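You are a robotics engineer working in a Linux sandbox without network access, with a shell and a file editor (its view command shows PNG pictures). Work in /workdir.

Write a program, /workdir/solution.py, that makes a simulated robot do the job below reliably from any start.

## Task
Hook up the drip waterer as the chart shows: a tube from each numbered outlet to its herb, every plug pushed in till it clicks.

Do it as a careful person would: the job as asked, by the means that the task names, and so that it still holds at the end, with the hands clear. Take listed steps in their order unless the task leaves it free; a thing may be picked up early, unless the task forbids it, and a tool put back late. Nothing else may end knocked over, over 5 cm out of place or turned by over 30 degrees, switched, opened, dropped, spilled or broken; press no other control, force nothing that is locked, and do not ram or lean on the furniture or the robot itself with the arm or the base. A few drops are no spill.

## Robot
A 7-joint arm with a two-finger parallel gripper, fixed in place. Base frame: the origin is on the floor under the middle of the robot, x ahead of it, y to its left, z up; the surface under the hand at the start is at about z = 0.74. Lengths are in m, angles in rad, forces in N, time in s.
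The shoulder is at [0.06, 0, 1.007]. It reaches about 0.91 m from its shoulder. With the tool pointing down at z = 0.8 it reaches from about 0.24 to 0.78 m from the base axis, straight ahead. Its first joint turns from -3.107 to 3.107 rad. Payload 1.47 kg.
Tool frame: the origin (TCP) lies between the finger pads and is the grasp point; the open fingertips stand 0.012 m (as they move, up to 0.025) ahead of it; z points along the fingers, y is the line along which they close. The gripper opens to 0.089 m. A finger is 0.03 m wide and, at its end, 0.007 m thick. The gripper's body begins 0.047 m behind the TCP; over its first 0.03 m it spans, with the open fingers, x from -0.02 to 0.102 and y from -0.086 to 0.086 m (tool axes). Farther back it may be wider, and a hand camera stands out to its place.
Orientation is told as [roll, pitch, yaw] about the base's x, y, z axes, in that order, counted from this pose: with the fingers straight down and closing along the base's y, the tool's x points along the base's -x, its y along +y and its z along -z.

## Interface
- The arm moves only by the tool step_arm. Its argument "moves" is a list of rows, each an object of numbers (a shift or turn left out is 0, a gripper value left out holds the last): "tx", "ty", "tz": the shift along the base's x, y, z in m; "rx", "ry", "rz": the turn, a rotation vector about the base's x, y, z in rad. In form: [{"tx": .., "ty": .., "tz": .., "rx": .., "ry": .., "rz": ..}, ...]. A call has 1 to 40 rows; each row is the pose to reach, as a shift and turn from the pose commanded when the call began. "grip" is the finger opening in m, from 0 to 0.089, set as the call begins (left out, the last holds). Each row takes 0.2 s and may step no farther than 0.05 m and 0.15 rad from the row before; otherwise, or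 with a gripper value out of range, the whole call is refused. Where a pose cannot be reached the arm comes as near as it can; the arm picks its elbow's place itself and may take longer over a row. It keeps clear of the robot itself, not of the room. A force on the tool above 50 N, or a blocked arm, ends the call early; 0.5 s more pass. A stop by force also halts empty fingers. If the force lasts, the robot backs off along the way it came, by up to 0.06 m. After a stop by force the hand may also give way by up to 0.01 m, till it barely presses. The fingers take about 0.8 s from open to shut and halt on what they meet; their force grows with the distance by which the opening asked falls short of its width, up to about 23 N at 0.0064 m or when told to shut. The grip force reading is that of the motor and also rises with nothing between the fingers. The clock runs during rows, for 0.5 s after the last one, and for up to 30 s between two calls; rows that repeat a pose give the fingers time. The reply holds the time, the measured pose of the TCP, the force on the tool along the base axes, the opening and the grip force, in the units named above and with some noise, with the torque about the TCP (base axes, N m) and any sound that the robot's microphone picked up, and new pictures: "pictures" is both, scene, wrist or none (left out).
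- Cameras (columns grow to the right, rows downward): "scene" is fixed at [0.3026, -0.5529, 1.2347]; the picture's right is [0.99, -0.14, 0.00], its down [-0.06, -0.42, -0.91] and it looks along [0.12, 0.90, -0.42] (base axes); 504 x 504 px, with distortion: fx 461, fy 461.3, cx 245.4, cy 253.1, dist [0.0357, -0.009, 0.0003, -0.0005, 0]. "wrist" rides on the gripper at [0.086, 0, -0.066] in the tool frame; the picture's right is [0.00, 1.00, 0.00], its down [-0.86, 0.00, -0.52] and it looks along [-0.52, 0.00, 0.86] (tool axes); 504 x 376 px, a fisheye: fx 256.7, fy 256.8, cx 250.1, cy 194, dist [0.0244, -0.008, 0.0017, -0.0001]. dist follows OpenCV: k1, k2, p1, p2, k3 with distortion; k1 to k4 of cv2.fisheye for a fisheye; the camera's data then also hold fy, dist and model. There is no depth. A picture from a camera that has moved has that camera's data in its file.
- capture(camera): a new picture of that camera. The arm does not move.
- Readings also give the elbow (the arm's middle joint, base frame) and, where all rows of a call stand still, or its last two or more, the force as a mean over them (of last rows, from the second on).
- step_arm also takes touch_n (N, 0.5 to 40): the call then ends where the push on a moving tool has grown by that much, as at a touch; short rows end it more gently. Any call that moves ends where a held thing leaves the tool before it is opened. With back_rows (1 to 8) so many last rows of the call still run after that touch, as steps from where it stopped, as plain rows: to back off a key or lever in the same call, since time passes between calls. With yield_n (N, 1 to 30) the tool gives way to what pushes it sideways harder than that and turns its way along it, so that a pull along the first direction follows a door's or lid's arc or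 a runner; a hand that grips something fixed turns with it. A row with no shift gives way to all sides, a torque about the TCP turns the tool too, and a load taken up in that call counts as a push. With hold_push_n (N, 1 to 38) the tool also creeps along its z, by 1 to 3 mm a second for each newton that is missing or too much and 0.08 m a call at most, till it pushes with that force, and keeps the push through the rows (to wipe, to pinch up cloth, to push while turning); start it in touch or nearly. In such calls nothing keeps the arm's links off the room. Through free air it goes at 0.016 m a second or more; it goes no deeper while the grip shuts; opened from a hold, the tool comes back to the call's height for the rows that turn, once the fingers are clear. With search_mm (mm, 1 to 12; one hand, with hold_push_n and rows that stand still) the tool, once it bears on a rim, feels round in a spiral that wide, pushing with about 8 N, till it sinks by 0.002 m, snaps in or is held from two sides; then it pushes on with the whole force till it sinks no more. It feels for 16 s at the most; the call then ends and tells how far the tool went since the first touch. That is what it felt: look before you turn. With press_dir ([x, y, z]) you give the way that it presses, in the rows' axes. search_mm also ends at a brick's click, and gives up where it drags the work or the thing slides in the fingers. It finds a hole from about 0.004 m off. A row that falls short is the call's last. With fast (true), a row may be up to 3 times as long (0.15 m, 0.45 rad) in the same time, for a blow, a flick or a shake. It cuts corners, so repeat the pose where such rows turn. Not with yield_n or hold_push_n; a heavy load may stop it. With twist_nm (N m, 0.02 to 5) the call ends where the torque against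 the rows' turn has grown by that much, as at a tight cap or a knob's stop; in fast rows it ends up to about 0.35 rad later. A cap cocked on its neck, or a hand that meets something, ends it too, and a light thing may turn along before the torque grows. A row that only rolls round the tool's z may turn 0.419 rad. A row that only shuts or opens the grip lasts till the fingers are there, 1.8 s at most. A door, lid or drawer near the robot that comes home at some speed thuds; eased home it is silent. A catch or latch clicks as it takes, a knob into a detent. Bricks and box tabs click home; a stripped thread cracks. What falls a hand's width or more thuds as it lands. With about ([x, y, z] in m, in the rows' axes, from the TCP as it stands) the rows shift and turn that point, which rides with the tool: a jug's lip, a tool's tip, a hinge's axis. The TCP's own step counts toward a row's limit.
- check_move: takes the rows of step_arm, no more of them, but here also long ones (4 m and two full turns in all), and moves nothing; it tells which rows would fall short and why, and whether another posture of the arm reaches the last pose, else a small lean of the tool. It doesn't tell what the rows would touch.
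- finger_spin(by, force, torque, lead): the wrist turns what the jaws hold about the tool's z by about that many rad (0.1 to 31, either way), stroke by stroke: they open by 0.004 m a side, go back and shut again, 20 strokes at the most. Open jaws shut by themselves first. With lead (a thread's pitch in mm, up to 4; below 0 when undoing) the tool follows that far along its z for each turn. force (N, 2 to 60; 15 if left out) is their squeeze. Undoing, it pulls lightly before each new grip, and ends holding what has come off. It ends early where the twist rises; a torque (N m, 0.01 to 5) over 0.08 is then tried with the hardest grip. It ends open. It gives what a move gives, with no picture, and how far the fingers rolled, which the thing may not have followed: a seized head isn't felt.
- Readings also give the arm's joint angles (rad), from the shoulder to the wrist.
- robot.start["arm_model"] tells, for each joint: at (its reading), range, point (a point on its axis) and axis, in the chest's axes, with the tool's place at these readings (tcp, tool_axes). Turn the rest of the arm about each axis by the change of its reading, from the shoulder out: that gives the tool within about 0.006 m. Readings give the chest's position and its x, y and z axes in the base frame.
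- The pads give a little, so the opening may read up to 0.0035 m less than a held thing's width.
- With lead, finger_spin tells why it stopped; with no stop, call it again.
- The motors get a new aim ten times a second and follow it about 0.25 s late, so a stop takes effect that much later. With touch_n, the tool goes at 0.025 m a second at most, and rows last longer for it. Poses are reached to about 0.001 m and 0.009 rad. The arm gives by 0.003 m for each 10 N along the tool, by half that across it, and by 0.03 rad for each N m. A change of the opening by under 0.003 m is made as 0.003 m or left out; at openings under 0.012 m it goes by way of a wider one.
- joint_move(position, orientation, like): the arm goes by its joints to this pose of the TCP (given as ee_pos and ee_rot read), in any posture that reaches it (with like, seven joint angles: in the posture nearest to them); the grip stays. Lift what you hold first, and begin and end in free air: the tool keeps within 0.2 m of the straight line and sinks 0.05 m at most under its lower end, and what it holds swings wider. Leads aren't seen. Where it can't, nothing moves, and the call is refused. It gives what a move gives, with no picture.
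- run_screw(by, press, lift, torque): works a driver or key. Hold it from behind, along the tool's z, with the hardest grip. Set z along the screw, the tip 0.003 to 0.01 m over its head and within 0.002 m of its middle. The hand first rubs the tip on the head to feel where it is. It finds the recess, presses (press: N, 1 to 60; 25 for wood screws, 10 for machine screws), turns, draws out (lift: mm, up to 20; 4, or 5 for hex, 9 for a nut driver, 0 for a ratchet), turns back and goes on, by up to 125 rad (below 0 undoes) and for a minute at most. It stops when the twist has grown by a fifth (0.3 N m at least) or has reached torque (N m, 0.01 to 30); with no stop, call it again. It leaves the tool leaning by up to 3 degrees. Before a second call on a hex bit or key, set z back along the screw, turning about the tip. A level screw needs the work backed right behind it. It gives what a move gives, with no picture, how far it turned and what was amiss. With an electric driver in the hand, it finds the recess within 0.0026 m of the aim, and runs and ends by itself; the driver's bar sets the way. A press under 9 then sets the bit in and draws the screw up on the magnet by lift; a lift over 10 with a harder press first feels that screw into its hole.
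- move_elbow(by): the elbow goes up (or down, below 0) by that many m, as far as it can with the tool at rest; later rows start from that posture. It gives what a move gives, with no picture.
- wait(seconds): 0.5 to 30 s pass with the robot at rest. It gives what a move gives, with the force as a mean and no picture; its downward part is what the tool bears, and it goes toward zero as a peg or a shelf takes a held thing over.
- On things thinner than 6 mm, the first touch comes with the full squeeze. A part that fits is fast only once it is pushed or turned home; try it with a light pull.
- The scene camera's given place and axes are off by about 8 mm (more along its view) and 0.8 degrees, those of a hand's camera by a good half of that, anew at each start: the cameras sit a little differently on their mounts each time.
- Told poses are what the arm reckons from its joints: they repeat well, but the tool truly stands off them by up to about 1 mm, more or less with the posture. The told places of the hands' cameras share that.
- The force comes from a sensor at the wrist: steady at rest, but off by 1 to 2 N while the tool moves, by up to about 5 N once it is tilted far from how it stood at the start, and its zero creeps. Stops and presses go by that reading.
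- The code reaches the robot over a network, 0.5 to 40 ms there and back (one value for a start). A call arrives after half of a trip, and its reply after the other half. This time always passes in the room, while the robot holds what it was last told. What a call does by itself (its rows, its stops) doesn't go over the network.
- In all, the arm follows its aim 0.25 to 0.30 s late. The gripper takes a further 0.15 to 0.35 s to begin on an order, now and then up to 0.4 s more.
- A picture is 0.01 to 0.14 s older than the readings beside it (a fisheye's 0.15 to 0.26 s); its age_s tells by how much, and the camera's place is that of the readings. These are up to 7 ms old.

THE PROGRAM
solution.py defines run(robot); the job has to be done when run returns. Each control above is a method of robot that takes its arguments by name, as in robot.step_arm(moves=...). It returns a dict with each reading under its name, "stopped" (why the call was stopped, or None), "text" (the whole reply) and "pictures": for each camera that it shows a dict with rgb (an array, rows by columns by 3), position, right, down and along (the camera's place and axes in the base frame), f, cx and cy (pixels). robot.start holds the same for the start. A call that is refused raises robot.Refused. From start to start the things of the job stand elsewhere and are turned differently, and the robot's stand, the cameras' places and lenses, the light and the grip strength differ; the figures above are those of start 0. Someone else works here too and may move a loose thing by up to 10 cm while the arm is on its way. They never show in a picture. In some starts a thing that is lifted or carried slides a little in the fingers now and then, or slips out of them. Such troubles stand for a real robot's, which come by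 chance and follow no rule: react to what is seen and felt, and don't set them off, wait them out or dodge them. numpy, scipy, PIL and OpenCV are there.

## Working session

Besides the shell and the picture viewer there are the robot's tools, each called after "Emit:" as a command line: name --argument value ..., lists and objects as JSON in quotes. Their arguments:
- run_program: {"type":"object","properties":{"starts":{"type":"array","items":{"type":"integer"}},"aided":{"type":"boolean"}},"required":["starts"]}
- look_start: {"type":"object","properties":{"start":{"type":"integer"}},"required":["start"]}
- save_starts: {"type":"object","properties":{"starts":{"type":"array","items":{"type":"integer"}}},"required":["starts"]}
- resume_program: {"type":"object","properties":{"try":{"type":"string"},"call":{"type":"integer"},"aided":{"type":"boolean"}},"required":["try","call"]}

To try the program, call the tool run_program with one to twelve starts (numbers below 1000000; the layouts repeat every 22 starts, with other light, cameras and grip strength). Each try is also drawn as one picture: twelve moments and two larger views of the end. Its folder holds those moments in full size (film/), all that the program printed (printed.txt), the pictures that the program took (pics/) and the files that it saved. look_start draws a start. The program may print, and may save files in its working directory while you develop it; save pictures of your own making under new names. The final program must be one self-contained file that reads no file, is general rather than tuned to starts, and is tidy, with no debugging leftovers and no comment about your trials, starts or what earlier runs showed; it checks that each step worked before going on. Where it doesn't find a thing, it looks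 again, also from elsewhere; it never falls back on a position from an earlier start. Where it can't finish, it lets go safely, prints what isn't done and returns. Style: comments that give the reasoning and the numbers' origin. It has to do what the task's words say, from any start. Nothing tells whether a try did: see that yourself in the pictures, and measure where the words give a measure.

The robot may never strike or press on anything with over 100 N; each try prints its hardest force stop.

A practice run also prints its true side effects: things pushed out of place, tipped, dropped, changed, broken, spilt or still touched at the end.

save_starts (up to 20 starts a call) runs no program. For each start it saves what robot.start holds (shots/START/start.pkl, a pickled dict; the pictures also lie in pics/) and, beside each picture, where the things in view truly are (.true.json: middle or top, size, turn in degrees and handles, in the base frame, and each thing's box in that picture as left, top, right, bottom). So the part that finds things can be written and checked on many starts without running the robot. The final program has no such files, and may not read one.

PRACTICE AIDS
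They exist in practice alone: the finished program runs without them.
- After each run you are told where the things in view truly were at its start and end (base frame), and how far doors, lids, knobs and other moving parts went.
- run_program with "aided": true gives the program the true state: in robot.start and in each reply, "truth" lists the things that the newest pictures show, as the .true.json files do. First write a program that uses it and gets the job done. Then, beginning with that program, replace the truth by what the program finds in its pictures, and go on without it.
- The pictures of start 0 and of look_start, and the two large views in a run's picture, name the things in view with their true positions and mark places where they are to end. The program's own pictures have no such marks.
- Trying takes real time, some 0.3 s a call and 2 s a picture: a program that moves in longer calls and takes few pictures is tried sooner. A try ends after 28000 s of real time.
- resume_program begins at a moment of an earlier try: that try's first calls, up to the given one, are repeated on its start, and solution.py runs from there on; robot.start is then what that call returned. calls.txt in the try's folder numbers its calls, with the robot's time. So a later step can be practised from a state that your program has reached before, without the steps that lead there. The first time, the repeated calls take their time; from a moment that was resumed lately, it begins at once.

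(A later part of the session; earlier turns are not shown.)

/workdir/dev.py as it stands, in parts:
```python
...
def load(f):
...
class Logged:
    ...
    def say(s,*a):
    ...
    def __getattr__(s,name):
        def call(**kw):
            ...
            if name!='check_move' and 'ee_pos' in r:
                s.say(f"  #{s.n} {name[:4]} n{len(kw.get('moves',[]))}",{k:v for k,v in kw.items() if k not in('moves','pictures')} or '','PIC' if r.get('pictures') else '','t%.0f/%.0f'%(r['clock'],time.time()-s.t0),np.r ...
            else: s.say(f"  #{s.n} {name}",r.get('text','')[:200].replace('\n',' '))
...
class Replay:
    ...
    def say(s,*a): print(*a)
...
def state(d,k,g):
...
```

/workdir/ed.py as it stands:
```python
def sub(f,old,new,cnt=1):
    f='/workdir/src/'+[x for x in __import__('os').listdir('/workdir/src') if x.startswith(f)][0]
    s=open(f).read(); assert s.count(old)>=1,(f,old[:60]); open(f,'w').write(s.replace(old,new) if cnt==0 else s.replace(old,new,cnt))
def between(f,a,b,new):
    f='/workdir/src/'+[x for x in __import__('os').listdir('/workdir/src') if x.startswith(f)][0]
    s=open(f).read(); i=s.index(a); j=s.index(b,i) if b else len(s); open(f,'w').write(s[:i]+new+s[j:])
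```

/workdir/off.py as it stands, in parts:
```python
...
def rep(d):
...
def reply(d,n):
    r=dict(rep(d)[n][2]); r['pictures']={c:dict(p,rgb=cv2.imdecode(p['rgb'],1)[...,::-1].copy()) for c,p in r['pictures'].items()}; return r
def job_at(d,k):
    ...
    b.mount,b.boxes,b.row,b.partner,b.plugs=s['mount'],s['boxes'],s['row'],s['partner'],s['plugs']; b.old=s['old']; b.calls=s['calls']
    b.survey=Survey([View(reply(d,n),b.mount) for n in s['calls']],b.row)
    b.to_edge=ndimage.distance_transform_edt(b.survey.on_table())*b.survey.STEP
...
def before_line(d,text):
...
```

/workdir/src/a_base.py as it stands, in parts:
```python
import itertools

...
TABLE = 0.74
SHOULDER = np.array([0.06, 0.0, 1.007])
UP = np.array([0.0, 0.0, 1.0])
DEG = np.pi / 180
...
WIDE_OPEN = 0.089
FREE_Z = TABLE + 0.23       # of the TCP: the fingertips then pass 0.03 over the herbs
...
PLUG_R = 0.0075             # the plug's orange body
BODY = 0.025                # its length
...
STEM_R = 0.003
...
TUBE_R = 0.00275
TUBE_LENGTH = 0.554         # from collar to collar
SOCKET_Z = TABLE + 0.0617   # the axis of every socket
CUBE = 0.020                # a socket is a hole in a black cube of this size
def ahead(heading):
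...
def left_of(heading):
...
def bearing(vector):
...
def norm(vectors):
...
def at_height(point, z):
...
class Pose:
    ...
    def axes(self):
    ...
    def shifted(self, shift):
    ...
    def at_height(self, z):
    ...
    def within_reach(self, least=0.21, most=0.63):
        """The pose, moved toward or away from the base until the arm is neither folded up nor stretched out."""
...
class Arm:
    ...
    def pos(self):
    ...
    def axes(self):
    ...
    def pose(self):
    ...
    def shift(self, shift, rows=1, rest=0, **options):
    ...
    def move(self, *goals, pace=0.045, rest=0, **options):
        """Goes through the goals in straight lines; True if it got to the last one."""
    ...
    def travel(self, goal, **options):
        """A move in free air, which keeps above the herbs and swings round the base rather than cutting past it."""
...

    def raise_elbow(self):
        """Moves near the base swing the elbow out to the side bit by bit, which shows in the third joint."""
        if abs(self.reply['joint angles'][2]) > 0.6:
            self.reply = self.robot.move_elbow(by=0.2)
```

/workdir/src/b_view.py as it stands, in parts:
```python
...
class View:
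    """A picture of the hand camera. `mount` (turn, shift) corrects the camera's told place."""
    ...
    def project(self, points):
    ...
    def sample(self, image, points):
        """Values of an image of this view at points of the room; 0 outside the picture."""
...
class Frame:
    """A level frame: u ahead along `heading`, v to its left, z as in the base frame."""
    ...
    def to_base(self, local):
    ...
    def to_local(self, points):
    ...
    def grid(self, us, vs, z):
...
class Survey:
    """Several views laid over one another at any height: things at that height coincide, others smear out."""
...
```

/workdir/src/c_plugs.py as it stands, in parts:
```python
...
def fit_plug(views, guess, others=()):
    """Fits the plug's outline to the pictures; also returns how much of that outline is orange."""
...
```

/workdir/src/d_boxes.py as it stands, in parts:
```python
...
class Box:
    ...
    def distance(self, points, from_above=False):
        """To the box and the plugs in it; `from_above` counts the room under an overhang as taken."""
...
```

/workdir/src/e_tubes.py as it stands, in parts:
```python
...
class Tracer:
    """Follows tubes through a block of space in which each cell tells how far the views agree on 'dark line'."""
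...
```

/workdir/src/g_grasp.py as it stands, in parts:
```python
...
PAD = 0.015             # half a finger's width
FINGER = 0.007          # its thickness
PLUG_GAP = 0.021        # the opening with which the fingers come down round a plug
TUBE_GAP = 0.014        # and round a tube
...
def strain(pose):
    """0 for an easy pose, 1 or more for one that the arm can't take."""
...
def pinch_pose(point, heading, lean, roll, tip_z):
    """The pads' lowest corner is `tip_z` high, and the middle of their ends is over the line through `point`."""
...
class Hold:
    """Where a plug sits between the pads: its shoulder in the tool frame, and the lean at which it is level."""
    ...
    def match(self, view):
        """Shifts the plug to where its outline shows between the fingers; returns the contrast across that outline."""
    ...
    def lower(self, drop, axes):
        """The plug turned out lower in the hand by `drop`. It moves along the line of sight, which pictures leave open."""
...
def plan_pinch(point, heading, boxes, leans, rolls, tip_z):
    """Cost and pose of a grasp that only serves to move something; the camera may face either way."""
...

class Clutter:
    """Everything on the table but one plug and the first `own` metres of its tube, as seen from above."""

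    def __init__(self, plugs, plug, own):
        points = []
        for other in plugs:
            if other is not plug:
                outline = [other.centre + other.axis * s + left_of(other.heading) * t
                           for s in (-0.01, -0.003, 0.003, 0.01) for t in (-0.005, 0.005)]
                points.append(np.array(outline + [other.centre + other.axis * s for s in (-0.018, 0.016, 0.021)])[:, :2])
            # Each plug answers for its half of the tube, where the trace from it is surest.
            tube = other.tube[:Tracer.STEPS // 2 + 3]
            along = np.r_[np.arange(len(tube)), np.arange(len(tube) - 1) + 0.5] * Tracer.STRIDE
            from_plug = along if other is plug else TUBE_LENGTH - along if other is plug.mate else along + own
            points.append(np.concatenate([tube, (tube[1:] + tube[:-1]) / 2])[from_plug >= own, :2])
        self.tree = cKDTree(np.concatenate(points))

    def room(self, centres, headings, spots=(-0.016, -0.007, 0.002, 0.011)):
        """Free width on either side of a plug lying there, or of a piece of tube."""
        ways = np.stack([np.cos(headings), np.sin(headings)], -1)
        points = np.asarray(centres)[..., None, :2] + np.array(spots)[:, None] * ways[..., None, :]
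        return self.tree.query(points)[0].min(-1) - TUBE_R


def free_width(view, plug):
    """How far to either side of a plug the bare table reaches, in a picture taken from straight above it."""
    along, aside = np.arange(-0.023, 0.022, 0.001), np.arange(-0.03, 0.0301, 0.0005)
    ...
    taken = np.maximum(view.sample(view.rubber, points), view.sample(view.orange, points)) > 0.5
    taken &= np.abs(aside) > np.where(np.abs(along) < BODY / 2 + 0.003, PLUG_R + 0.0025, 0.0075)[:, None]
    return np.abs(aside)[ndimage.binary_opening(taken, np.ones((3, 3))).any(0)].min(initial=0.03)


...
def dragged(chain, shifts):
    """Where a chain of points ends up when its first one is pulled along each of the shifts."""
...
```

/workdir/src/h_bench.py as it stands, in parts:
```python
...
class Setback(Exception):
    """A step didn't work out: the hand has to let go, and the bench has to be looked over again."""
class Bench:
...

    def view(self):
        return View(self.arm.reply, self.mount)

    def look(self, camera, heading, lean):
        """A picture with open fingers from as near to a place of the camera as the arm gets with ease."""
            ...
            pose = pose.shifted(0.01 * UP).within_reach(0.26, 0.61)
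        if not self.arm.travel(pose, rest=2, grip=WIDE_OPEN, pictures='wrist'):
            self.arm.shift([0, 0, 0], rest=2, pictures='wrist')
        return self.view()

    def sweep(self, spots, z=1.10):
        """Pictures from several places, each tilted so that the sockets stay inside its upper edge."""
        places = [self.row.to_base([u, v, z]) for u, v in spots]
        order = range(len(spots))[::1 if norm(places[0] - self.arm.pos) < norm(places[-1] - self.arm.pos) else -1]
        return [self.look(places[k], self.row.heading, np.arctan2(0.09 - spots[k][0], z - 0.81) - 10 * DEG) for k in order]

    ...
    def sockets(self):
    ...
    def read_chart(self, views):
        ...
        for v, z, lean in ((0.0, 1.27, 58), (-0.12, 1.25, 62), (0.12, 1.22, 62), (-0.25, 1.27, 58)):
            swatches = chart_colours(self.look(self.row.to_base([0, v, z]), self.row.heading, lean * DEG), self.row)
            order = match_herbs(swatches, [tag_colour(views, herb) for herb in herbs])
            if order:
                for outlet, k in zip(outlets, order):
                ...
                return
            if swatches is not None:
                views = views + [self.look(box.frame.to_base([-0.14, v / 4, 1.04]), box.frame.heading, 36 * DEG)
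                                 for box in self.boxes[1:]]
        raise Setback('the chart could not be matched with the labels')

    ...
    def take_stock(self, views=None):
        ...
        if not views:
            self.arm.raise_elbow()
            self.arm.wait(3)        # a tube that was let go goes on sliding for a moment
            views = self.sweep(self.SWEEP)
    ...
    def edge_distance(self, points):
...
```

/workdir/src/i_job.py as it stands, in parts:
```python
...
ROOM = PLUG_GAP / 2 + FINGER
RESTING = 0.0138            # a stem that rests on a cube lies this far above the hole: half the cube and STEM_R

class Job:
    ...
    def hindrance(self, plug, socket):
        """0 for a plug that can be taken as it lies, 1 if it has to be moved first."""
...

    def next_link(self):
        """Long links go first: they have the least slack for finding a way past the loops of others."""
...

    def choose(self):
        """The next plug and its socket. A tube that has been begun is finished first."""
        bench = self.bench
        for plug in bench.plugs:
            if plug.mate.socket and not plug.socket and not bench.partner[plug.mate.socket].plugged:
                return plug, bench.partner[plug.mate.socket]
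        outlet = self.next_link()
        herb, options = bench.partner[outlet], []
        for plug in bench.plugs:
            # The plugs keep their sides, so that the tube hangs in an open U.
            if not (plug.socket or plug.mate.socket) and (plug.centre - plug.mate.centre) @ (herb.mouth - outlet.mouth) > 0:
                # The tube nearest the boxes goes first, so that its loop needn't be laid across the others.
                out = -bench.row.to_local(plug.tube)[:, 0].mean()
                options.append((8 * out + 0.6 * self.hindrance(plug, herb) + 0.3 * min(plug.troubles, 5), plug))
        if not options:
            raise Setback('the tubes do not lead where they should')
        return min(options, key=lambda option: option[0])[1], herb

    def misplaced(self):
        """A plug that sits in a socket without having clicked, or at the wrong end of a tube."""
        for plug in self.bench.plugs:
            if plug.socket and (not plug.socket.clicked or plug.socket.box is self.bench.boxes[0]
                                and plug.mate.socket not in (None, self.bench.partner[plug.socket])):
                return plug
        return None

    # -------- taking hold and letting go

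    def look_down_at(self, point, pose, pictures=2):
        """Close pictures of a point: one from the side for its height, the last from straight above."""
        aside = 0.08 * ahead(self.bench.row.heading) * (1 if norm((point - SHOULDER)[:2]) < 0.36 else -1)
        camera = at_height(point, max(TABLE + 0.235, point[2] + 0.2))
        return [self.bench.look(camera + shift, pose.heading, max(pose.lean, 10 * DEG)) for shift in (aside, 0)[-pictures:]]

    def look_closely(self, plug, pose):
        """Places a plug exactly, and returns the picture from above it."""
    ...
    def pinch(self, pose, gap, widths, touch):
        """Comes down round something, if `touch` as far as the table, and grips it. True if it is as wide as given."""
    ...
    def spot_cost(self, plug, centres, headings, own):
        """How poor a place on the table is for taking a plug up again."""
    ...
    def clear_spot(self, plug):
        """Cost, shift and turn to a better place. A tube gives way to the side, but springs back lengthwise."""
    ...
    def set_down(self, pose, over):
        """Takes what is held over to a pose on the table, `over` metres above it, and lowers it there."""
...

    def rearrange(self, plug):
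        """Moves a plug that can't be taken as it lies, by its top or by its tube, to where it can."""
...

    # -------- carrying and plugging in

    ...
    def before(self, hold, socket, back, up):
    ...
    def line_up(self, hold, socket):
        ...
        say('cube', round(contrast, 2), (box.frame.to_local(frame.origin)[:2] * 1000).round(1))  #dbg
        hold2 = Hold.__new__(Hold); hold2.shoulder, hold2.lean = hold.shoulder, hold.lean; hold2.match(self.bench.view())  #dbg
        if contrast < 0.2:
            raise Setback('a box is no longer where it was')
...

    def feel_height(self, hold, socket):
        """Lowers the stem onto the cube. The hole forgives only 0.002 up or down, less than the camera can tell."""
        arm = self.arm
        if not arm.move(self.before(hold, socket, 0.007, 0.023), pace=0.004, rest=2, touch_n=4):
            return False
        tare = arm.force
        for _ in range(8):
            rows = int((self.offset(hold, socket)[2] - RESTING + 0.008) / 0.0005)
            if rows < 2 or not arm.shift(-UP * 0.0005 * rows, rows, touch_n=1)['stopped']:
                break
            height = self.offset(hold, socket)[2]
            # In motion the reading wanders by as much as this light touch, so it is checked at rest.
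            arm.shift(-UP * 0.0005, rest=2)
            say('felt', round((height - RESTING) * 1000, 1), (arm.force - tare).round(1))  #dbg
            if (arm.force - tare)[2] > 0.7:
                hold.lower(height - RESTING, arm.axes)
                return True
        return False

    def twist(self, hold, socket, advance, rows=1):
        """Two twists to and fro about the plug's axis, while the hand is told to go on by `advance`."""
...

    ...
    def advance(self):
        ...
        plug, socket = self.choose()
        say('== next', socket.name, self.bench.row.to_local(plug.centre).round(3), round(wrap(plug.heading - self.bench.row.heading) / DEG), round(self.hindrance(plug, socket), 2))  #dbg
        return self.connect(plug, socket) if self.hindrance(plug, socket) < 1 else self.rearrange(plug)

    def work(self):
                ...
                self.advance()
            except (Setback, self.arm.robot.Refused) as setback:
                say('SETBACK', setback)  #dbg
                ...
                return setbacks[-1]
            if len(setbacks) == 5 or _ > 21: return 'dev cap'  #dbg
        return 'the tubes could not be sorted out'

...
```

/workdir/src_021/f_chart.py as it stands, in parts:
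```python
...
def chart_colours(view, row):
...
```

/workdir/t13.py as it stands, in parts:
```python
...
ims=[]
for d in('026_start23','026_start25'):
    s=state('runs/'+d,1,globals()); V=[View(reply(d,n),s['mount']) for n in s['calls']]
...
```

```bash
cd /workdir && cat > t14.py <<'E'
from off import *
import sys
for d in sys.argv[1:]:
    R=rep(d); print(d, len(R))
    J=np.array([r['joint angles'] for _,_,r in R if 'joint angles' in r]); print('range',J.min(0),J.max(0)); E=np.array([r['elbow'] for _,_,r in R]); print('elbow zmin',E[:,2].min())
    if d.endswith('26'):
        last=None
        for i,(n,kw,r) in enumerate(R):
            j=np.array(r['joint angles'])
            if i>200 and i<330 and (last is None or abs(j-last)[[0,2]].max()>.3 or n=='move_elbow'):
                print(i,n[:6],np.round(r['ee_pos'],2),j.round(1),np.round(r['elbow'],2)); last=j
E
python t14.py 026_start22 026_start24 026_start26 026_start41; python -c "
import pickle;r=pickle.load(open('/workdir/shots/0/start.pkl','rb'));import pprint;pprint.pprint(r['arm_model'],width=200)"
```

```text
026_start22 619
range [-2.611 -1.218 -1.719  0.866 -1.744 -0.087 -2.407] [1.745 1.328 3.012 2.805 0.822 1.862 2.806]
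elbow zmin 1.0619
026_start24 209
range [-1.618 -0.944 -1.794  1.061 -1.45   0.115 -2.443] [1.377 0.951 2.299 2.81  0.508 1.571 2.726]
elbow zmin 1.1621
026_start26 363
range [-0.442 -1.538 -2.426  0.969 -1.518  0.29  -2.396] [3.063 0.895 1.3   2.669 0.803 1.916 2.142]
elbow zmin 1.025
201 step_a [ 0.57 -0.06  0.82] [ 2.2 -0.4 -2.3  2.3 -0.6  0.3  0.4] [ 0.17 -0.09  1.27]
216 step_a [ 0.52 -0.06  0.87] [ 1.7  0.1 -1.8  2.5  0.4  0.4 -0.4] [0.11 0.03 1.3 ]
217 step_a [ 0.57 -0.06  0.84] [ 0.9  0.3 -1.   2.3  0.7  0.4 -0.6] [0.17 0.06 1.28]
224 step_a [ 0.58 -0.06  0.82] [ 0.5  0.3 -0.6  2.3  0.5  0.3 -0.5] [0.19 0.04 1.27]
228 step_a [ 0.58 -0.06  0.82] [ 0.1  0.3 -0.2  2.3  0.2  0.3 -0.3] [0.19 0.   1.27]
237 step_a [0.57 0.2  1.03] [ 0.2  0.2  0.2  1.6 -0.1  1.3  0.4] [0.17 0.03 1.28]
238 step_a [0.37 0.28 1.  ] [ 0.3 -0.5  0.6  2.6 -0.4  0.6  1.1] [-0.05 -0.    1.28]
241 step_a [0.42 0.4  0.89] [-0.4  0.6  1.3  2.1 -0.6  0.7 -0.2] [ 0.24 -0.03  1.24]
244 move_e [0.5  0.4  0.97] [-0.1  0.4  0.9  1.8 -0.1  0.9 -0.6] [0.2  0.03 1.27]
246 step_a [0.5  0.47 1.02] [ 0.6  0.6  0.5  1.1 -0.4  1.4  1. ] [0.22 0.13 1.22]
249 step_a [0.57 0.2  1.03] [ 0.4  0.2 -0.1  1.6  0.   1.3  0.4] [0.16 0.04 1.28]
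251 step_a [ 0.55 -0.13  1.03] [ 0.3  0.  -0.6  1.8  0.   1.2 -0.3] [ 0.12 -0.01  1.3 ]
252 step_a [0.42 0.39 0.9 ] [ 0.8  0.2 -0.   2.1  0.2  0.7 -0.7] [0.13 0.08 1.29]
265 step_a [0.5  0.47 1.02] [ 1.1  0.6 -0.4  1.1  0.1  1.4  0.8] [0.17 0.17 1.22]
266 step_a [0.44 0.47 1.  ] [ 1.4  0.3 -0.5  1.7 -0.4  0.9  1.2] [0.1  0.12 1.27]
268 step_a [0.57 0.2  1.03] [ 1.3  0.3 -1.1  1.6  0.3  1.3  0.2] [0.14 0.1  1.27]
269 step_a [0.45 0.   1.  ] [ 0.9 -0.9 -0.8  2.6 -0.9  1.   0.7] [-0.04 -0.19  1.22]
270 step_a [ 0.55 -0.13  1.03] [ 1.5 -0.5 -1.5  1.8 -0.6  1.3  0.2] [ 0.11 -0.15  1.26]
271 step_a [0.44 0.4  0.89] [ 2.7 -0.7 -1.8  2.1 -0.8  0.7  0.1] [ 0.26 -0.04  1.23]
273 step_a [0.54 0.44 0.89] [ 3.  -0.9 -2.   1.6 -0.9  0.9 -0. ] [0.31 0.01 1.17]
302 step_a [0.59 0.29 0.97] [ 2.7 -0.7 -1.8  1.7 -1.   1.2  1.1] [ 0.26 -0.04  1.22]
303 move_e [0.59 0.29 0.97] [ 2.9 -0.4 -2.2  1.7 -0.6  1.   1. ] [0.21 0.01 1.26]
305 step_a [0.53 0.41 1.01] [ 3.1 -1.  -1.6  1.3 -1.2  1.6  1.3] [0.31 0.03 1.17]
309 step_a [0.37 0.28 1.  ] [ 2.3 -1.  -1.   2.5 -1.4  1.6  1.8] [ 0.24 -0.14  1.2 ]
310 step_a [0.57 0.2  1.03] [ 2.5 -1.1 -1.3  1.5 -1.1  1.8  1.1] [ 0.29 -0.11  1.16]
311 step_a [0.44 0.   1.  ] [ 1.5 -1.5 -0.9  2.5 -1.3  1.7  1. ] [ 0.08 -0.29  1.05]
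313 step_a [0.31 0.34 0.89] [ 2.5 -1.5 -1.3  2.4 -1.4  1.4  0.2] [ 0.32 -0.15  1.03]
316 move_e [0.4  0.34 0.97] [ 2.2 -0.6 -1.3  2.2 -0.4  0.9 -0.5] [ 0.18 -0.09  1.26]
318 step_a [0.5  0.47 1.02] [ 1.4  0.8 -1.   1.1  0.6  1.5  0.6] [0.14 0.22 1.2 ]
319 step_a [0.44 0.47 1.  ] [ 2.   0.6 -1.3  1.8  0.2  0.9  0.8] [0.03 0.18 1.24]
320 step_a [0.37 0.28 1.  ] [ 1.8 -0.6 -0.7  2.5 -1.1  1.1  1.7] [ 0.12 -0.11  1.28]
321 step_a [0.56 0.2  1.03] [ 2.5 -0.6 -1.8  1.6 -0.6  1.4  0.8] [ 0.22 -0.06  1.25]
322 step_a [0.45 0.   1.  ] [ 1.1 -1.  -0.8  2.6 -1.   1.1  0.8] [-0.02 -0.22  1.19]
323 step_a [ 0.55 -0.13  1.03] [ 1.6 -0.8 -1.4  1.8 -0.8  1.5  0.3] [ 0.12 -0.2   1.22]
324 step_a [0.35 0.53 0.97] [ 3.1 -0.9 -1.6  1.7 -0.9  1.1 -0.1] [0.3  0.03 1.18]
026_start41 575
range [-3.061 -1.023 -0.89   1.065 -1.03   0.096 -1.25 ] [-0.29   0.681  2.285  2.89   1.283  1.62   2.382]
elbow zmin 1.1769
{'at': [0.90303, 0.06545, 0.01449, 1.5893, -0.00087, 1.48772, -2.22407],
 'axis': [[0.0, 0.0, 1.0], [-0.7852, 0.6193, 0.0], [0.0405, 0.0513, 0.9979], [-0.794, 0.6079, 0.0009], [0.6057, 0.7913, -0.0838], [-0.7941, 0.6078, 0.0001], [-0.0006, -0.0005, -1.0]],
 'point': [[0.06, 0.0, 0.0], [0.06, 0.0, 0.0], [0.0719, 0.015, 0.2924], [0.1037, 0.0566, 0.2889], [0.3152, 0.3328, 0.3375], [0.3152, 0.3328, 0.3375], [0.3613, 0.3931, 0.2404]],
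 'range': [[-3.05433, 3.05433], [-2.02458, 2.05949], [-3.05433, 3.05433], [-0.05236, 3.15905], [-3.05433, 3.05433], [-1.65806, 3.10669], [-3.05433, 3.05433]],
 'slides': [False, False, False, False, False, False, False],
 'tcp': [0.3612, 0.393, 0.0906],
 'tool_axes': [[-1.0, 0.0, 0.0006], [0.0, 1.0, -0.0005], [-0.0006, -0.0005, -1.0]]}
```

```bash
cd /workdir && cat > t15.py <<'E'
from off import *
def fw(view, plug, excl, thr, k=3):
    along, aside = np.arange(-0.023, 0.022, 0.001), np.arange(-0.03, 0.0301, 0.0005)
    points = Frame(plug.centre, plug.heading).grid(along, aside, plug.centre[2] - 0.002)
    taken = (view.sample(view.rubber, points)>thr)|(view.sample(view.orange, points) > 0.5)
    taken &= np.abs(aside) > excl
    return np.abs(aside)[ndimage.binary_opening(taken, np.ones((3, k))).any(0)].min(initial=0.03)
ims=[]
for d in('026_start22','026_start24','026_start26','026_start41'):
    for n,k in before_line(d,'close'):
        s=state('runs/'+d,k,globals()); v=View(reply(d,n),s['mount'])
        p=min(s['plugs'],key=lambda p:norm((p.centre-v.pos)[:2]))
        q,sh=fit_plug([View(reply(d,m),s['mount']) for m in range(n-3,n+1) if rep(d)[m][2]['pictures'] and m>s['calls'][-1]],p)
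        print(d,k,[round(fw(v,q,e,t,kk)*1000,1) for e,t,kk in((.0075+.0025,.5,3),(.0105,.5,3),(.0105,.7,3),(.0105,.5,5),(.0105,.7,5))], round(Clutter(s['plugs'],p,.06).room(p.centre,p.heading)*1000))
E
python t15.py
```

```text
026_start22 1 [np.float64(23.5), np.float64(23.5), np.float64(24.0), np.float64(23.5), np.float64(24.0)] 24
026_start22 2 [np.float64(26.0), np.float64(26.0), np.float64(26.0), np.float64(26.0), np.float64(26.0)] 27
026_start22 3 [np.float64(27.0), np.float64(27.0), np.float64(27.5), np.float64(27.0), np.float64(27.5)] 30
026_start22 5 [np.float64(30.0), np.float64(30.0), np.float64(30.0), np.float64(30.0), np.float64(30.0)] 67
026_start22 6 [np.float64(30.0), np.float64(30.0), np.float64(30.0), np.float64(30.0), np.float64(30.0)] 45
026_start22 7 [np.float64(30.0), np.float64(30.0), np.float64(30.0), np.float64(30.0), np.float64(30.0)] 63
026_start22 8 [np.float64(26.5), np.float64(26.5), np.float64(26.5), np.float64(26.5), np.float64(26.5)] 26
026_start22 9 [np.float64(30.0), np.float64(30.0), np.float64(30.0), np.float64(30.0), np.float64(30.0)] 66
026_start22 10 [np.float64(30.0), np.float64(30.0), np.float64(30.0), np.float64(30.0), np.float64(30.0)] 37
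026_start24 1 [np.float64(30.0), np.float64(30.0), np.float64(30.0), np.float64(30.0), np.float64(30.0)] 66
026_start24 3 [np.float64(30.0), np.float64(30.0), np.float64(30.0), np.float64(30.0), np.float64(30.0)] 66
026_start24 4 [np.float64(18.0), np.float64(18.0), np.float64(18.5), np.float64(18.0), np.float64(18.5)] 18
026_start26 1 [np.float64(30.0), np.float64(30.0), np.float64(30.0), np.float64(30.0), np.float64(30.0)] 42
026_start26 2 [np.float64(27.0), np.float64(27.0), np.float64(27.0), np.float64(27.0), np.float64(27.0)] 28
026_start26 3 [np.float64(20.5), np.float64(20.5), np.float64(21.0), np.float64(20.5), np.float64(21.0)] 20
026_start26 4 [np.float64(30.0), np.float64(30.0), np.float64(30.0), np.float64(30.0), np.float64(30.0)] 39
026_start26 5 [np.float64(30.0), np.float64(30.0), np.float64(30.0), np.float64(30.0), np.float64(30.0)] 68
026_start26 6 [np.float64(30.0), np.float64(30.0), np.float64(30.0), np.float64(30.0), np.float64(30.0)] 67
026_start26 7 [np.float64(30.0), np.float64(30.0), np.float64(30.0), np.float64(30.0), np.float64(30.0)] 67
026_start26 8 [np.float64(30.0), np.float64(30.0), np.float64(30.0), np.float64(30.0), np.float64(30.0)] 43
026_start26 9 [np.float64(30.0), np.float64(30.0), np.float64(30.0), np.float64(30.0), np.float64(30.0)] 67
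026_start26 11 [np.float64(14.5), np.float64(14.5), np.float64(15.0), np.float64(14.5), np.float64(15.0)] 13
026_start41 1 [np.float64(30.0), np.float64(30.0), np.float64(30.0), np.float64(30.0), np.float64(30.0)] 39
026_start41 2 [np.float64(28.0), np.float64(28.0), np.float64(28.0), np.float64(28.0), np.float64(28.0)] 28
026_start41 3 [np.float64(30.0), np.float64(30.0), np.float64(30.0), np.float64(30.0), np.float64(30.0)] 34
026_start41 4 [np.float64(30.0), np.float64(30.0), np.float64(30.0), np.float64(30.0), np.float64(30.0)] 35
026_start41 5 [np.float64(30.0), np.float64(30.0), np.float64(30.0), np.float64(30.0), np.float64(30.0)] 43
026_start41 6 [np.float64(23.5), np.float64(23.5), np.float64(24.0), np.float64(23.5), np.float64(24.0)] 24
026_start41 7 [np.float64(30.0), np.float64(30.0), np.float64(30.0), np.float64(30.0), np.float64(30.0)] 29
026_start41 8 [np.float64(30.0), np.float64(30.0), np.float64(30.0), np.float64(30.0), np.float64(30.0)] 30
```

```bash
cd /workdir && cp -r src src_026 && cat > e1.py <<'E'
from ed import *
between('a','    def raise_elbow(self):',None,'''    def unwind(self):
        """Moves near the base wind the first and third joints against each other, until one meets its stop."""
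        if abs(self.reply['joint angles'][2]) > 0.6:
            # A move by the joints may sink by 0.05 on its way.
            self.move(self.pose.at_height(max(self.pos[2], FREE_Z + 0.05)).within_reach(0.3, 0.58))
            like = [float(bearing(self.pos - SHOULDER)), 0.2, 0.0, 1.8, 0.0, 1.3, float(self.wrist_turn)]
            try:
                self.reply = self.robot.joint_move(position=self.reply['ee_pos'], orientation=self.reply['ee_rot'], like=like)
            except self.robot.Refused:
                self.reply = self.robot.move_elbow(by=0.2)
''')
sub('h','''    def view(self):
        return View''','''    def view(self):
        if 'wrist' not in self.arm.reply['pictures']:
            self.arm.shift([0, 0, 0], rest=1, pictures='wrist')
        return View''')
sub('h','''        if not self.arm.travel(pose, rest=2, grip=WIDE_OPEN, pictures='wrist'):
            self.arm.shift([0, 0, 0], rest=2, pictures='wrist')
''','''        if not self.arm.travel(pose, rest=2, grip=WIDE_OPEN, pictures='wrist'):
            self.arm.unwind()
            if not self.arm.travel(pose, rest=2, grip=WIDE_OPEN, pictures='wrist'):
                self.arm.shift([0, 0, 0], rest=2, pictures='wrist')
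''')
sub('h','''        places = [self.row.to_base([u, v, z]) for u, v in spots]
''','''        self.arm.unwind()
        places = [self.row.to_base([u, v, z]) for u, v in spots]
''')
sub('h','''            self.arm.raise_elbow()
''','')
sub('h','''            swatches = chart_colours(self.look(self.row.to_base([0, v, z]), self.row.heading, lean * DEG), self.row)
            order = match_herbs(swatches, [tag_colour(views, herb) for herb in herbs])
''','''            for herb in herbs:
                if tag_colour(views, herb) is None or v:
                    views = views + [self.look(herb.box.frame.to_base([-0.12, herb.offset + v / 4, 1.04]), herb.heading, 36 * DEG)]
            swatches = chart_colours(self.look(self.row.to_base([0, v, z]), self.row.heading, lean * DEG), self.row)
            order = match_herbs(swatches, [tag_colour(views, herb) for herb in herbs])
''')
sub('h','''            if swatches is not None:
                views = views + [self.look(box.frame.to_base([-0.14, v / 4, 1.04]), box.frame.heading, 36 * DEG)
                                 for box in self.boxes[1:]]
''','')
sub('g','''    taken &= np.abs(aside) > np.where(np.abs(along) < BODY / 2 + 0.003, PLUG_R + 0.0025, 0.0075)[:, None]
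''','''    taken &= np.abs(aside) > PLUG_GAP / 2       # nearer in lie the plug itself and its deep shadow
''')
sub('i','RESTING = 0.0138            # a stem that rests on a cube lies this far above the hole: half the cube and STEM_R',
 'RESTING = CUBE / 2 + STEM_R + 0.0018    # of a stem on a cube over the hole; the plug tips up a little at the touch')
between('i','    def feel_height(','    def twist(','''    def feel_height(self, hold, socket):
        """Lowers the stem onto the cube. The hole forgives only 0.002 up or down, less than the camera can tell."""
        arm, felt = self.arm, 0.0
        if not arm.move(self.before(hold, socket, 0.007, 0.023), pace=0.004, rest=2, touch_n=4):
            return False
        for _ in range(6):
            rows = int((self.offset(hold, socket)[2] - RESTING + 0.009) / 0.0005)
            if rows < 2 or not arm.shift(-UP * 0.0005 * rows, rows, touch_n=1)['stopped']:
                break
            # In motion the reading wanders by as much as this light touch, so one far from the expected height is repeated.
            felt, last = self.offset(hold, socket)[2] - RESTING, felt
            say('felt', round(felt * 1000, 1))  #dbg
            if abs(felt) < 0.0025 or abs(felt - last) < 0.0005:
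                hold.lower(felt, arm.axes)
                return True
        return False

''')
sub('i','''        hold2 = Hold.__new__(Hold); hold2.shoulder, hold2.lean = hold.shoulder, hold.lean; hold2.match(self.bench.view())  #dbg
''','')
E
python e1.py; cat > t16.py <<'E'
from off import *
for d in('026_start23','026_start25'):
    s=state('runs/'+d,1,globals())
    herb=s['boxes'][1].sockets[2]; socket=herb
    up, left = np.meshgrid(np.arange(55, 5, -1) * 0.001, np.arange(55, -55, -1) * 0.001, indexing='ij')
    points = socket.box.frame.to_base(np.stack([np.full_like(up, CUBE), left + socket.offset, up + SOCKET_Z], -1))
    for n in range(1,26):
        if n<len(rep(d)) and rep(d)[n][2]['pictures']:
            view=View(reply(d,n),s['mount']); way = points[25, 20] - view.pos
            print(d,n,socket.box.frame.to_local(view.pos)-[0,socket.offset,0],round(way @ ahead(socket.heading) / norm(way) ** 2,2),view.sample(view.seen, points[10:40, 5:95]).min(), view.project(points[25,20]).round())
E
python t16.py
```

```text
026_start23 2 [-0.003  0.373  1.206] 0.09 1.0 [443. 123.]
026_start23 3 [0.031 0.188 1.177] -0.08 1.0 [360.  96.]
026_start23 4 [0.002 0.58  1.175] 0.04 0.0 [520. 125.]
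026_start23 5 [-0.036  0.656  1.107] 0.12 0.0 [560. 131.]
026_start23 6 [-0.163  0.612  1.104] 0.42 0.0 [543. 116.]
026_start23 7 [-0.232  0.416  1.104] 0.89 0.0 [479.  77.]
026_start23 8 [0.025 0.351 1.107] -0.03 0.0 [478. 113.]
026_start23 9 [-0.011  0.171  1.105] 0.33 1.0 [370. 155.]
026_start23 10 [0.034 0.021 1.105] -0.19 1.0 [235.  82.]
026_start23 11 [-0.013  0.399  1.272] 0.1 0.0 [435. 292.]
026_start23 12 [0.077 0.13  1.063] -0.87 0.0 [350. 276.]
026_start23 13 [-0.16   0.596  1.044] 0.46 0.0 [570. 203.]
026_start23 14 [-0.006  0.279  1.251] 0.11 0.0 [393. 315.]
026_start23 15 [0.084 0.071 1.074] -1.0 0.0 [287. 283.]
026_start23 16 [-0.152  0.568  1.044] 0.48 0.0 [566. 205.]
026_start23 17 [-0.02   0.518  1.222] 0.1 0.0 [491. 291.]
026_start23 18 [0.062 0.186 1.054] -0.57 0.0 [405. 257.]
026_start23 19 [-0.17   0.625  1.044] 0.44 0.0 [575. 204.]
026_start23 20 [0.003 0.149 1.272] 0.08 0.0 [318. 307.]
026_start23 21 [0.076 0.007 1.064] -0.98 1.0 [219. 278.]
026_start23 22 [-0.142  0.536  1.044] 0.5 0.0 [562. 205.]
026_start25 2 [0.027 0.41  1.196] -0.02 1.0 [463. 123.]
026_start25 3 [0.046 0.6   1.166] -0.06 0.0 [528. 123.]
026_start25 4 [0.028 0.201 1.168] -0.06 1.0 [373.  83.]
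026_start25 5 [0.03  0.029 1.097] -0.14 1.0 [244.  82.]
026_start25 6 [0.008 0.184 1.095] 0.13 1.0 [382. 155.]
026_start25 7 [0.06  0.357 1.097] -0.23 0.0 [487. 115.]
026_start25 8 [-0.184  0.45   1.094] 0.72 0.0 [487.  80.]
026_start25 9 [-0.094  0.636  1.095] 0.26 0.0 [547. 116.]
026_start25 10 [0.032 0.663 1.096] -0.03 0.0 [565. 132.]
026_start25 11 [0.036 0.409 1.264] -0.05 0.0 [439. 295.]
026_start25 12 [0.092 0.091 1.064] -1.15 0.0 [308. 293.]
026_start25 13 [-0.099  0.655  1.034] 0.27 0.0 [580. 182.]
026_start25 14 [0.031 0.289 1.243] -0.05 0.0 [397. 319.]
026_start25 15 [0.081 0.031 1.054] -1.15 1.0 [244. 285.]
026_start25 16 [-0.095  0.626  1.034] 0.29 0.0 [576. 182.]
026_start25 17 [0.043 0.528 1.213] -0.06 0.0 [495. 294.]
026_start25 18 [0.097 0.153 1.064] -1.04 0.0 [368. 293.]
026_start25 19 [-0.102  0.685  1.035] 0.26 0.0 [583. 185.]
026_start25 20 [0.023 0.159 1.262] -0.01 0.0 [323. 310.]
026_start25 21 [ 0.058 -0.027  1.044] -0.76 0.0 [177. 260.]
026_start25 22 [-0.091  0.593  1.034] 0.3 0.0 [571. 181.]
```

```bash
cd /workdir && cat > e2.py <<'E'
from ed import *
sub('h','''                    views = views + [self.look(herb.box.frame.to_base([-0.12, herb.offset + v / 4, 1.04]), herb.heading, 36 * DEG)]
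''','''                    # With the hand turned sideways the wide picture takes in the label, also close to the base.
                    camera = herb.box.frame.to_base([-0.14, herb.offset + v / 4, 1.04])
                    side = np.sign((camera - SHOULDER) @ left_of(herb.heading)) or 1
                    views = views + [self.look(camera, herb.heading + side * np.pi / 2, 12 * DEG)]
''')
between('i','    def next_link(self):','    def misplaced(self):','''    def choose(self):
        """The next plug and its socket. A tube that has been begun is finished first."""
        bench = self.bench
        for plug in bench.plugs:
            if plug.mate.socket and not plug.socket and not bench.partner[plug.mate.socket].plugged:
                return plug, bench.partner[plug.mate.socket]
        spans = {outlet: bench.partner[outlet].mouth - outlet.mouth for outlet in bench.sockets[:5]
                 if not (outlet.plugged or bench.partner[outlet].plugged)}
        # Long links go first: they have the least slack for finding a way past the loops of others.
        long = [outlet for outlet in spans if norm(spans[outlet]) > 0.22]
        loose = [plug for plug in bench.plugs if not (plug.socket or plug.mate.socket)]
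        out = {plug: -bench.row.to_local(plug.tube)[:, 0].mean() for plug in loose}
        options = []
        for outlet in long or spans:
            span, herb = spans[outlet], bench.partner[outlet]
            # Of links to the same side, the one whose outlet is nearest to that side leads; the fuller side is begun.
            alike = [other for other in long or spans if spans[other] @ span > 0]
            if any((other.mouth - outlet.mouth) @ span > 0 for other in alike):
                continue
            # The plugs keep their sides, so that the tube hangs in an open U.
            plugs = sorted((plug for plug in loose if (plug.centre - plug.mate.centre) @ span > 0), key=out.get)
            for rank, plug in enumerate(plugs):
                # The long links take the tubes nearest the boxes, which would else be left under their loops.
                # They take them from the outside in, so that no loop sweeps a loose tube before it.
                beyond = rank + 1 - len(long)
                cost = max(0.5 * beyond, -0.2 * beyond) if long else norm(plug.centre - herb.mouth)
                options.append((cost - 0.3 * len(alike) + 0.7 * self.hindrance(plug, herb) + 0.2 * min(plug.troubles, 6)
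                                + 0.1 * (outlet.offset * (span @ left_of(bench.row.heading)) <= 0), plug, herb))
        if not options:
            raise Setback('the tubes do not lead where they should')
        return min(options, key=lambda option: option[0])[1:]

''')
E
python e2.py; sed -n 1,60p src/i_job.py | tail -38 | head -3
```

```text
        room = Clutter(bench.plugs, plug, 0.06).room(plug.centre, plug.heading)
        return float(np.clip((ROOM + 0.004 - room) / 0.01, 0, 1))
```

```bash
cd /workdir && cat > e3.py <<'E'
from ed import *
sub('i','''                options.append((cost - 0.3 * len(alike) + 0.7 * self.hindrance(plug, herb) + 0.2 * min(plug.troubles, 6)
                                + 0.1 * (outlet.offset * (span @ left_of(bench.row.heading)) <= 0), plug, herb))
''','''                cost += 0.7 * self.hindrance(plug, herb) + 0.2 * min(plug.troubles, 6) - 0.3 * len(alike) - norm(span)
                options.append((cost, plug, herb))
''')
between('i','    def rearrange(self, plug):','    # -------- carrying','''    def lifts(self, plug):
        """Ways of picking a plug out by its top, each as its cost and the action. Such a grip clears the tubes beside it."""
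        bench = self.bench
        if plug.hidden or abs(plug.pitch) > 20 * DEG or min(norm(p.centre - plug.centre) for p in bench.plugs if p is not plug) < 0.024:
            return
        clutter = Clutter(bench.plugs, plug, 0.36)
        # With the fingers over only one end of the body, they also miss a tube that lies across its other end.
        for along in (0.0, 0.018, -0.018):
            point = plug.centre + along * ahead(plug.heading)
            cost, pose = plan_pinch(point, plug.heading, bench.boxes, (0,), (0,), plug.centre[2] - 0.0018)
            cost += 0.3 * bool(along) + 2 * clutter.overlaid(plug, along) + 0.8 * (plug.troubles > 1) + self.clear_spot(plug)[0]
            yield cost, functools.partial(self.move_by_top, plug, pose, along)

    def pulls(self, plug):
        """Ways of dragging a plug clear by its tube, each as its cost and the action."""
        bench, tube, mate = self.bench, plug.tube, plug.mate
        clutter, stations = Clutter(bench.plugs, plug, TUBE_LENGTH), np.arange(3, min(len(tube), Tracer.STEPS) - 4)
        onward = bearing(tube[stations + 2] - tube[stations - 2])
        rooms = clutter.room(tube[stations], onward, (-0.012, 0, 0.012)) - FINGER
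        costs = (200 * np.maximum(TUBE_GAP / 2 + 0.003 - rooms, 0) + 0.012 * stations
                 + 9 * ((tube[stations, 2] > TABLE + 0.022) | (bench.edge_distance(tube[stations]) < 0.015)))
        shifts = Frame([0, 0, 0], 0.0).grid(*[np.arange(-0.28, 0.281, 0.02)] * 2, 0.0).reshape(-1, 3)
        for stretch in np.array_split(np.arange(len(stations)), 9):
            best = stretch[costs[stretch].argmin()]
            k, way = stations[best], onward[best]
            cost, pose = plan_pinch(at_height(tube[k], TABLE + TUBE_R), way, bench.boxes, (0, 20, 40), (0,), TABLE + 0.0008)
            if cost + costs[best] > 9:
                continue
            ends, along = tube[k] + shifts, shifts @ ahead(way)
            chains = dragged(np.r_[tube[k:0:-2], [plug.rear, plug.centre]], shifts)
            barred = ((along < -0.2 * norm(shifts)) | (norm(shifts) < 0.03) | (bench.edge_distance(ends) < 0.02)
                      | (np.min([box.distance(ends, True) for box in bench.boxes], axis=0) < 0.07)
                      | np.array([strain(pose.shifted(shift)) > 0.9 for shift in shifts]))
            spots = self.spot_cost(plug, chains[:, -1], bearing(chains[:, -1] - chains[:, -2]), TUBE_LENGTH) + 3 * norm(shifts)
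            if mate.socket:
                barred |= norm(ends - mate.rear) > TUBE_LENGTH - k * Tracer.STRIDE - 0.02
            else:   # the rest of the tube is pushed along before the hand
                pushed = mate.centre + np.maximum(along, 0)[:, None] * ahead(mate.heading) * 0.7 + shifts * 0.3
                spots += 0.5 * self.spot_cost(mate, pushed, np.full(len(shifts), mate.heading), TUBE_LENGTH)
            spots += 9 * barred
            gap = float(np.clip(2 * rooms[best] - 0.006, TUBE_GAP, PLUG_GAP))
            yield (cost + costs[best] + spots.min() + 0.4,
                   functools.partial(self.move_by_tube, plug, tube[k], pose, gap, shifts[spots.argmin()]))

    def rearrange(self, plug):
        """Moves a plug that can't be taken as it lies to where it can; after repeated failures, by the next best way."""
        options = sorted((option for option in [*self.lifts(plug), *self.pulls(plug)] if option[0] < 9), key=lambda o: o[0])
        say('rearrange', plug.troubles, [(round(float(c), 2), a.args[2] if len(a.args) == 3 else int(np.argmin(norm(plug.tube - a.args[1])))) for c, a in options])  #dbg
        plug.troubles += 1
        if not options:
            raise Setback('a plug lies where the hand can reach neither it nor its tube')
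        options[max(plug.troubles - 2, 0) % len(options)][1]()

    def move_by_top(self, plug, pose, along):
        self.look_closely(plug, pose)
        heading = plug.heading + np.pi * (np.cos(pose.heading - plug.heading) < 0)
        if plug.centre[2] < TABLE + PLUG_R + 0.002:
            plug.centre[2] = TABLE + PLUG_R
        pose = pinch_pose(plug.centre + along * ahead(plug.heading), heading, 0.0, 0.0, plug.centre[2] - 0.0018)
        plug.handled = plug.mate.handled = True
        if not self.pinch(pose, PLUG_GAP, (0.011, 0.022), False):
            raise Setback('a plug could not be picked out')
        _, shift, turn = self.clear_spot(plug)
        say('by top', self.bench.row.axes @ shift, round(turn / DEG))  #dbg
        self.set_down(Pose(pose.pos + shift + UP * (TABLE + PLUG_R - plug.centre[2]), heading + turn), 0.025)
        plug.centre, plug.heading, plug.troubles = at_height(plug.centre + shift, TABLE + PLUG_R), plug.heading + turn, 0

    def move_by_tube(self, plug, point, pose, gap, shift):
        view = self.look_down_at(point, pose, 1)[0]
        aside = np.arange(-0.009, 0.0091, 0.0005)
        profile = view.sample(view.rubber, Frame(point, pose.heading).grid([-0.005, 0, 0.005], aside, point[2])).mean(0)
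        profile = ndimage.uniform_filter1d(profile, 11)
        best = np.argmax(profile - 10 * np.abs(aside))
        say('by tube', self.bench.row.to_local(point).round(3), self.bench.row.axes @ shift, profile[best], aside[best], gap)  #dbg
        pose = pose.shifted(left_of(pose.heading) * aside[best])
        plug.handled = plug.mate.handled = True
        if profile[best] < 0.4 or not self.pinch(pose, gap, (0.0025, 0.008), True):
            raise Setback('a tube could not be gripped')
        self.set_down(pose.shifted(shift), 0.02)

''')
sub('a','import itertools','import functools\nimport itertools')
between('g','class Clutter:','    def room(self','''class Clutter:
    """Everything on the table but one plug and the first `own` metres of its tube, as seen from above."""

    def __init__(self, plugs, plug, own):
        points = []
        for other in plugs:
            if other is not plug:
                outline = [other.centre + other.axis * s + left_of(other.heading) * t
                           for s in (-0.01, -0.003, 0.003, 0.01) for t in (-0.005, 0.005)]
                points.append(np.array(outline + [other.centre + other.axis * s for s in (-0.018, 0.016, 0.021)]))
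            # Each plug answers for its half of the tube, where the trace from it is surest.
            tube = other.tube[:Tracer.STEPS // 2 + 3]
            along = np.r_[np.arange(len(tube)), np.arange(len(tube) - 1) + 0.5] * Tracer.STRIDE
            from_plug = along if other is plug else TUBE_LENGTH - along if other is plug.mate else along + own
            points.append(np.concatenate([tube, (tube[1:] + tube[:-1]) / 2])[from_plug >= own])
        self.points = np.concatenate(points)
        self.tree = cKDTree(self.points[:, :2])

    def overlaid(self, plug, along):
        """True if fingers that come down round the top of a plug, `along` ahead of its middle, would land on something."""
        u, v, z = np.abs(Frame(plug.centre + along * ahead(plug.heading), plug.heading).to_local(self.points)).T
        across = (v < PLUG_R) & (plug.centre[2] < TABLE + PLUG_R + 0.003)
        raised = (v < PLUG_GAP / 2 + FINGER + TUBE_R) & (z > plug.centre[2] + 0.005)
        return bool(((u < PAD + TUBE_R) & (across | raised)).any())

''')
sub('i','''            except (Setback, self.arm.robot.Refused) as setback:''','''            except (Setback, self.arm.robot.Refused) as setback:''')
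sub('i','''        say('== next', socket.name''','''        self.arm.unwind()
        say('== next', socket.name''')
sub('i',"if len(setbacks) == 5 or _ > 21: return 'dev cap'","if len(setbacks) == 6 or _ > 19: return 'dev cap'")
E
python e3.py; cat > t17.py <<'E'
from off import *
import time
for d,k in(('026_start22',1),('026_start22',3),('026_start22',4),('026_start22',9),('026_start24',1),('026_start24',5),('026_start24',7),('026_start26',8),('026_start26',10),('026_start41',5)):
    j=job_at(d,k); b=j.bench; t=time.time()
    p,s=j.choose(); h=j.hindrance(p,s); print(d,k,s.name,b.row.to_local(p.centre),h)
    for q in b.plugs:
        if not q.socket and j.hindrance(q,s)==1:
            o=sorted([*j.lifts(q),*j.pulls(q)],key=lambda o:o[0])
            print('   ',b.row.to_local(q.centre)[:2],[(round(float(c),1),a.args[2] if len(a.args)==3 else (int(np.argmin(norm(q.tube-a.args[1]))),(b.row.axes@a.args[4])[:2].round(2).tolist())) for c,a in o[:4]])
    print('    t',round(time.time()-t,1))
E
python t17.py
```

```text
Traceback (most recent call last):
  File "/workdir/t17.py", line 5, in <module>
    p,s=j.choose(); h=j.hindrance(p,s); print(d,k,s.name,b.row.to_local(p.centre),h)
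        ~~~~~~~~^^
  File "/tmp/core_5734.py", line 1340, in choose
    if not (outlet.plugged or bench.partner[outlet].plugged)}
                              ~~~~~~~~~~~~~^^^^^^^^
KeyError: <off.Socket object at 0x7f99859f3a10>
```

```bash
cd /workdir && python - <<'E'
s=open('off.py').read()
s=s.replace("    b.survey=Survey(","    if not b.partner:\n        for o,h in zip(b.sockets[:5],(9,6,8,7,5)): b.partner.update({o:b.sockets[h],b.sockets[h]:o}); b.sockets[h].name='herb '+o.name[-1]\n    b.survey=Survey(")
open('off.py','w').write(s)
E
python t17.py
```

```text
026_start22 1 herb 4 [-0.094 -0.434  0.746] 0.0
    [-0.174 -0.289] [(1.9, (17, [0.1, 0.0])), (1.9, (24, [0.1, -0.02])), (2.1, (31, [0.08, 0.0])), (2.2, (38, [-0.08, 0.02]))]
    [-0.183 -0.419] [(2.3, (38, [-0.0, 0.04])), (2.4, (45, [-0.0, 0.04])), (2.5, (33, [-0.0, 0.04])), (2.6, (24, [-0.0, 0.04]))]
    t 1.2
026_start22 3 the herb of outlet 2 [-0.169 -0.289  0.747] 0.0
    [-0.183 -0.419] [(3.0, (46, [0.04, 0.0])), (3.1, (3, [-0.04, -0.0])), (3.3, (31, [0.04, 0.0])), (3.4, (30, [0.04, 0.0]))]
    [-0.094 -0.435] [(1.4, 0.018), (1.6, (31, [-0.14, 0.08])), (1.6, (24, [-0.12, 0.1])), (1.7, (38, [-0.14, 0.06]))]
    t 1.2
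026_start22 4 the herb of outlet 2 [-0.066 -0.307  0.746] 0.7270512343102963
    [-0.13  0.16] [(0.1, 0.0), (0.4, 0.018), (0.4, -0.018), (0.8, (3, [0.0, -0.1]))]
    [-0.183 -0.419] [(3.0, (3, [-0.04, -0.0])), (3.1, (47, [0.04, 0.0])), (3.9, (44, [0.04, 0.0])), (4.1, (28, [0.04, 0.0]))]
    [-0.14   0.206] [(0.1, 0.0), (0.4, -0.018), (0.5, 0.018), (1.5, (10, [-0.1, -0.06]))]
    [-0.094 -0.435] [(1.4, 0.018), (1.6, (5, [-0.08, 0.1])), (1.7, (10, [-0.0, 0.2])), (1.8, (24, [-0.08, 0.2]))]
    t 2.0
026_start22 9 the herb of outlet 3 [-0.132  0.237  0.747] 0.0
    [-0.156 -0.348] [(1.5, (24, [-0.06, 0.12])), (1.7, (17, [-0.0, 0.14])), (1.8, (11, [-0.02, 0.14])), (1.9, (52, [-0.0, 0.14]))]
    [-0.248 -0.218] [(4.5, (47, [0.1, -0.04])), (4.6, (52, [0.1, 0.0])), (4.9, (59, [0.1, -0.02])), (4.9, (5, [0.14, -0.02]))]
    [-0.183 -0.418] [(3.2, (3, [-0.04, -0.0])), (4.2, (31, [0.04, 0.0])), (4.5, (30, [0.04, 0.0])), (4.8, (18, [0.04, 0.02]))]
    t 1.5
026_start24 1 herb 4 [-0.181 -0.247  0.745] 0.0
    [-0.034 -0.352] [(3.0, (59, [-0.04, 0.0])), (3.4, (17, [-0.18, 0.18])), (3.6, (52, [-0.04, 0.1])), (inf, 0.0)]
    t 0.6
026_start24 5 the herb of outlet 3 [-0.104  0.34   0.747] 0.0
    [-0.211 -0.244] [(2.3, (30, [-0.08, 0.04])), (2.3, (31, [-0.08, 0.02])), (2.3, (45, [-0.1, 0.02])), (2.3, (38, [-0.08, 0.02]))]
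    [-0.15  -0.397] [(0.7, 0.018), (2.5, 0.0), (2.9, -0.018), (3.5, (42, [-0.06, 0.02]))]
    [-0.171 -0.338] [(1.6, 0.018), (2.9, (43, [-0.04, 0.06])), (2.9, (45, [-0.04, 0.06])), (3.0, (52, [-0.04, 0.06]))]
    t 1.6
026_start24 7 the herb of outlet 3 [-0.103  0.338  0.751] 0.0
    [-0.21  -0.243] [(2.2, (31, [-0.08, 0.04])), (2.2, (38, [-0.08, 0.02])), (2.3, (45, [-0.08, 0.02])), (2.4, (52, [-0.1, 0.0]))]
    [-0.149 -0.396] [(0.7, 0.018), (2.5, 0.0), (2.9, -0.018), (3.3, (52, [-0.12, 0.06]))]
    [-0.171 -0.338] [(3.1, (43, [-0.04, 0.02])), (3.1, (45, [-0.04, 0.06])), (3.1, (52, [-0.04, 0.02])), (3.2, (59, [-0.02, 0.04]))]
    t 1.6
026_start26 8 the herb of outlet 3 [-0.23   0.151  0.746] 0.0
    [-0.132 -0.433] [(0.3, 0.0), (0.6, -0.018), (2.6, 0.018), (2.6, (59, [0.04, 0.0]))]
    [-0.113  0.029] [(0.7, -0.018), (0.8, (3, [-0.04, -0.02])), (1.5, (42, [-0.04, -0.02])), (1.5, (45, [0.0, -0.04]))]
    t 1.1
026_start26 10 the herb of outlet 3 [-0.113  0.029  0.745] 1.0
    [-0.132 -0.433] [(0.3, 0.0), (0.6, -0.018), (2.6, 0.018), (2.6, (52, [0.04, 0.02]))]
    [-0.229  0.152] [(0.2, 0.0), (0.5, 0.018), (0.5, -0.018), (1.4, (10, [0.08, -0.02]))]
    [-0.113  0.029] [(0.7, -0.018), (0.8, (3, [-0.04, -0.02])), (1.5, (42, [0.0, -0.04])), (1.5, (45, [0.0, -0.04]))]
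    [-0.211  0.337] [(0.8, 0.0), (0.8, -0.018), (1.0, (10, [0.08, 0.0])), (1.1, (3, [0.06, 0.0]))]
    t 1.9
026_start41 5 the herb of outlet 2 [-0.127 -0.439  0.746] 0.0
    [-0.123 -0.321] [(0.5, 0.0), (0.8, 0.018), (0.9, -0.018), (1.3, (5, [0.06, 0.08]))]
    [-0.247 -0.393] [(3.9, (3, [0.1, 0.16])), (4.3, (45, [-0.0, 0.04])), (4.3, (52, [0.04, 0.0])), (4.3, (59, [-0.0, 0.04]))]
    t 1.1
```

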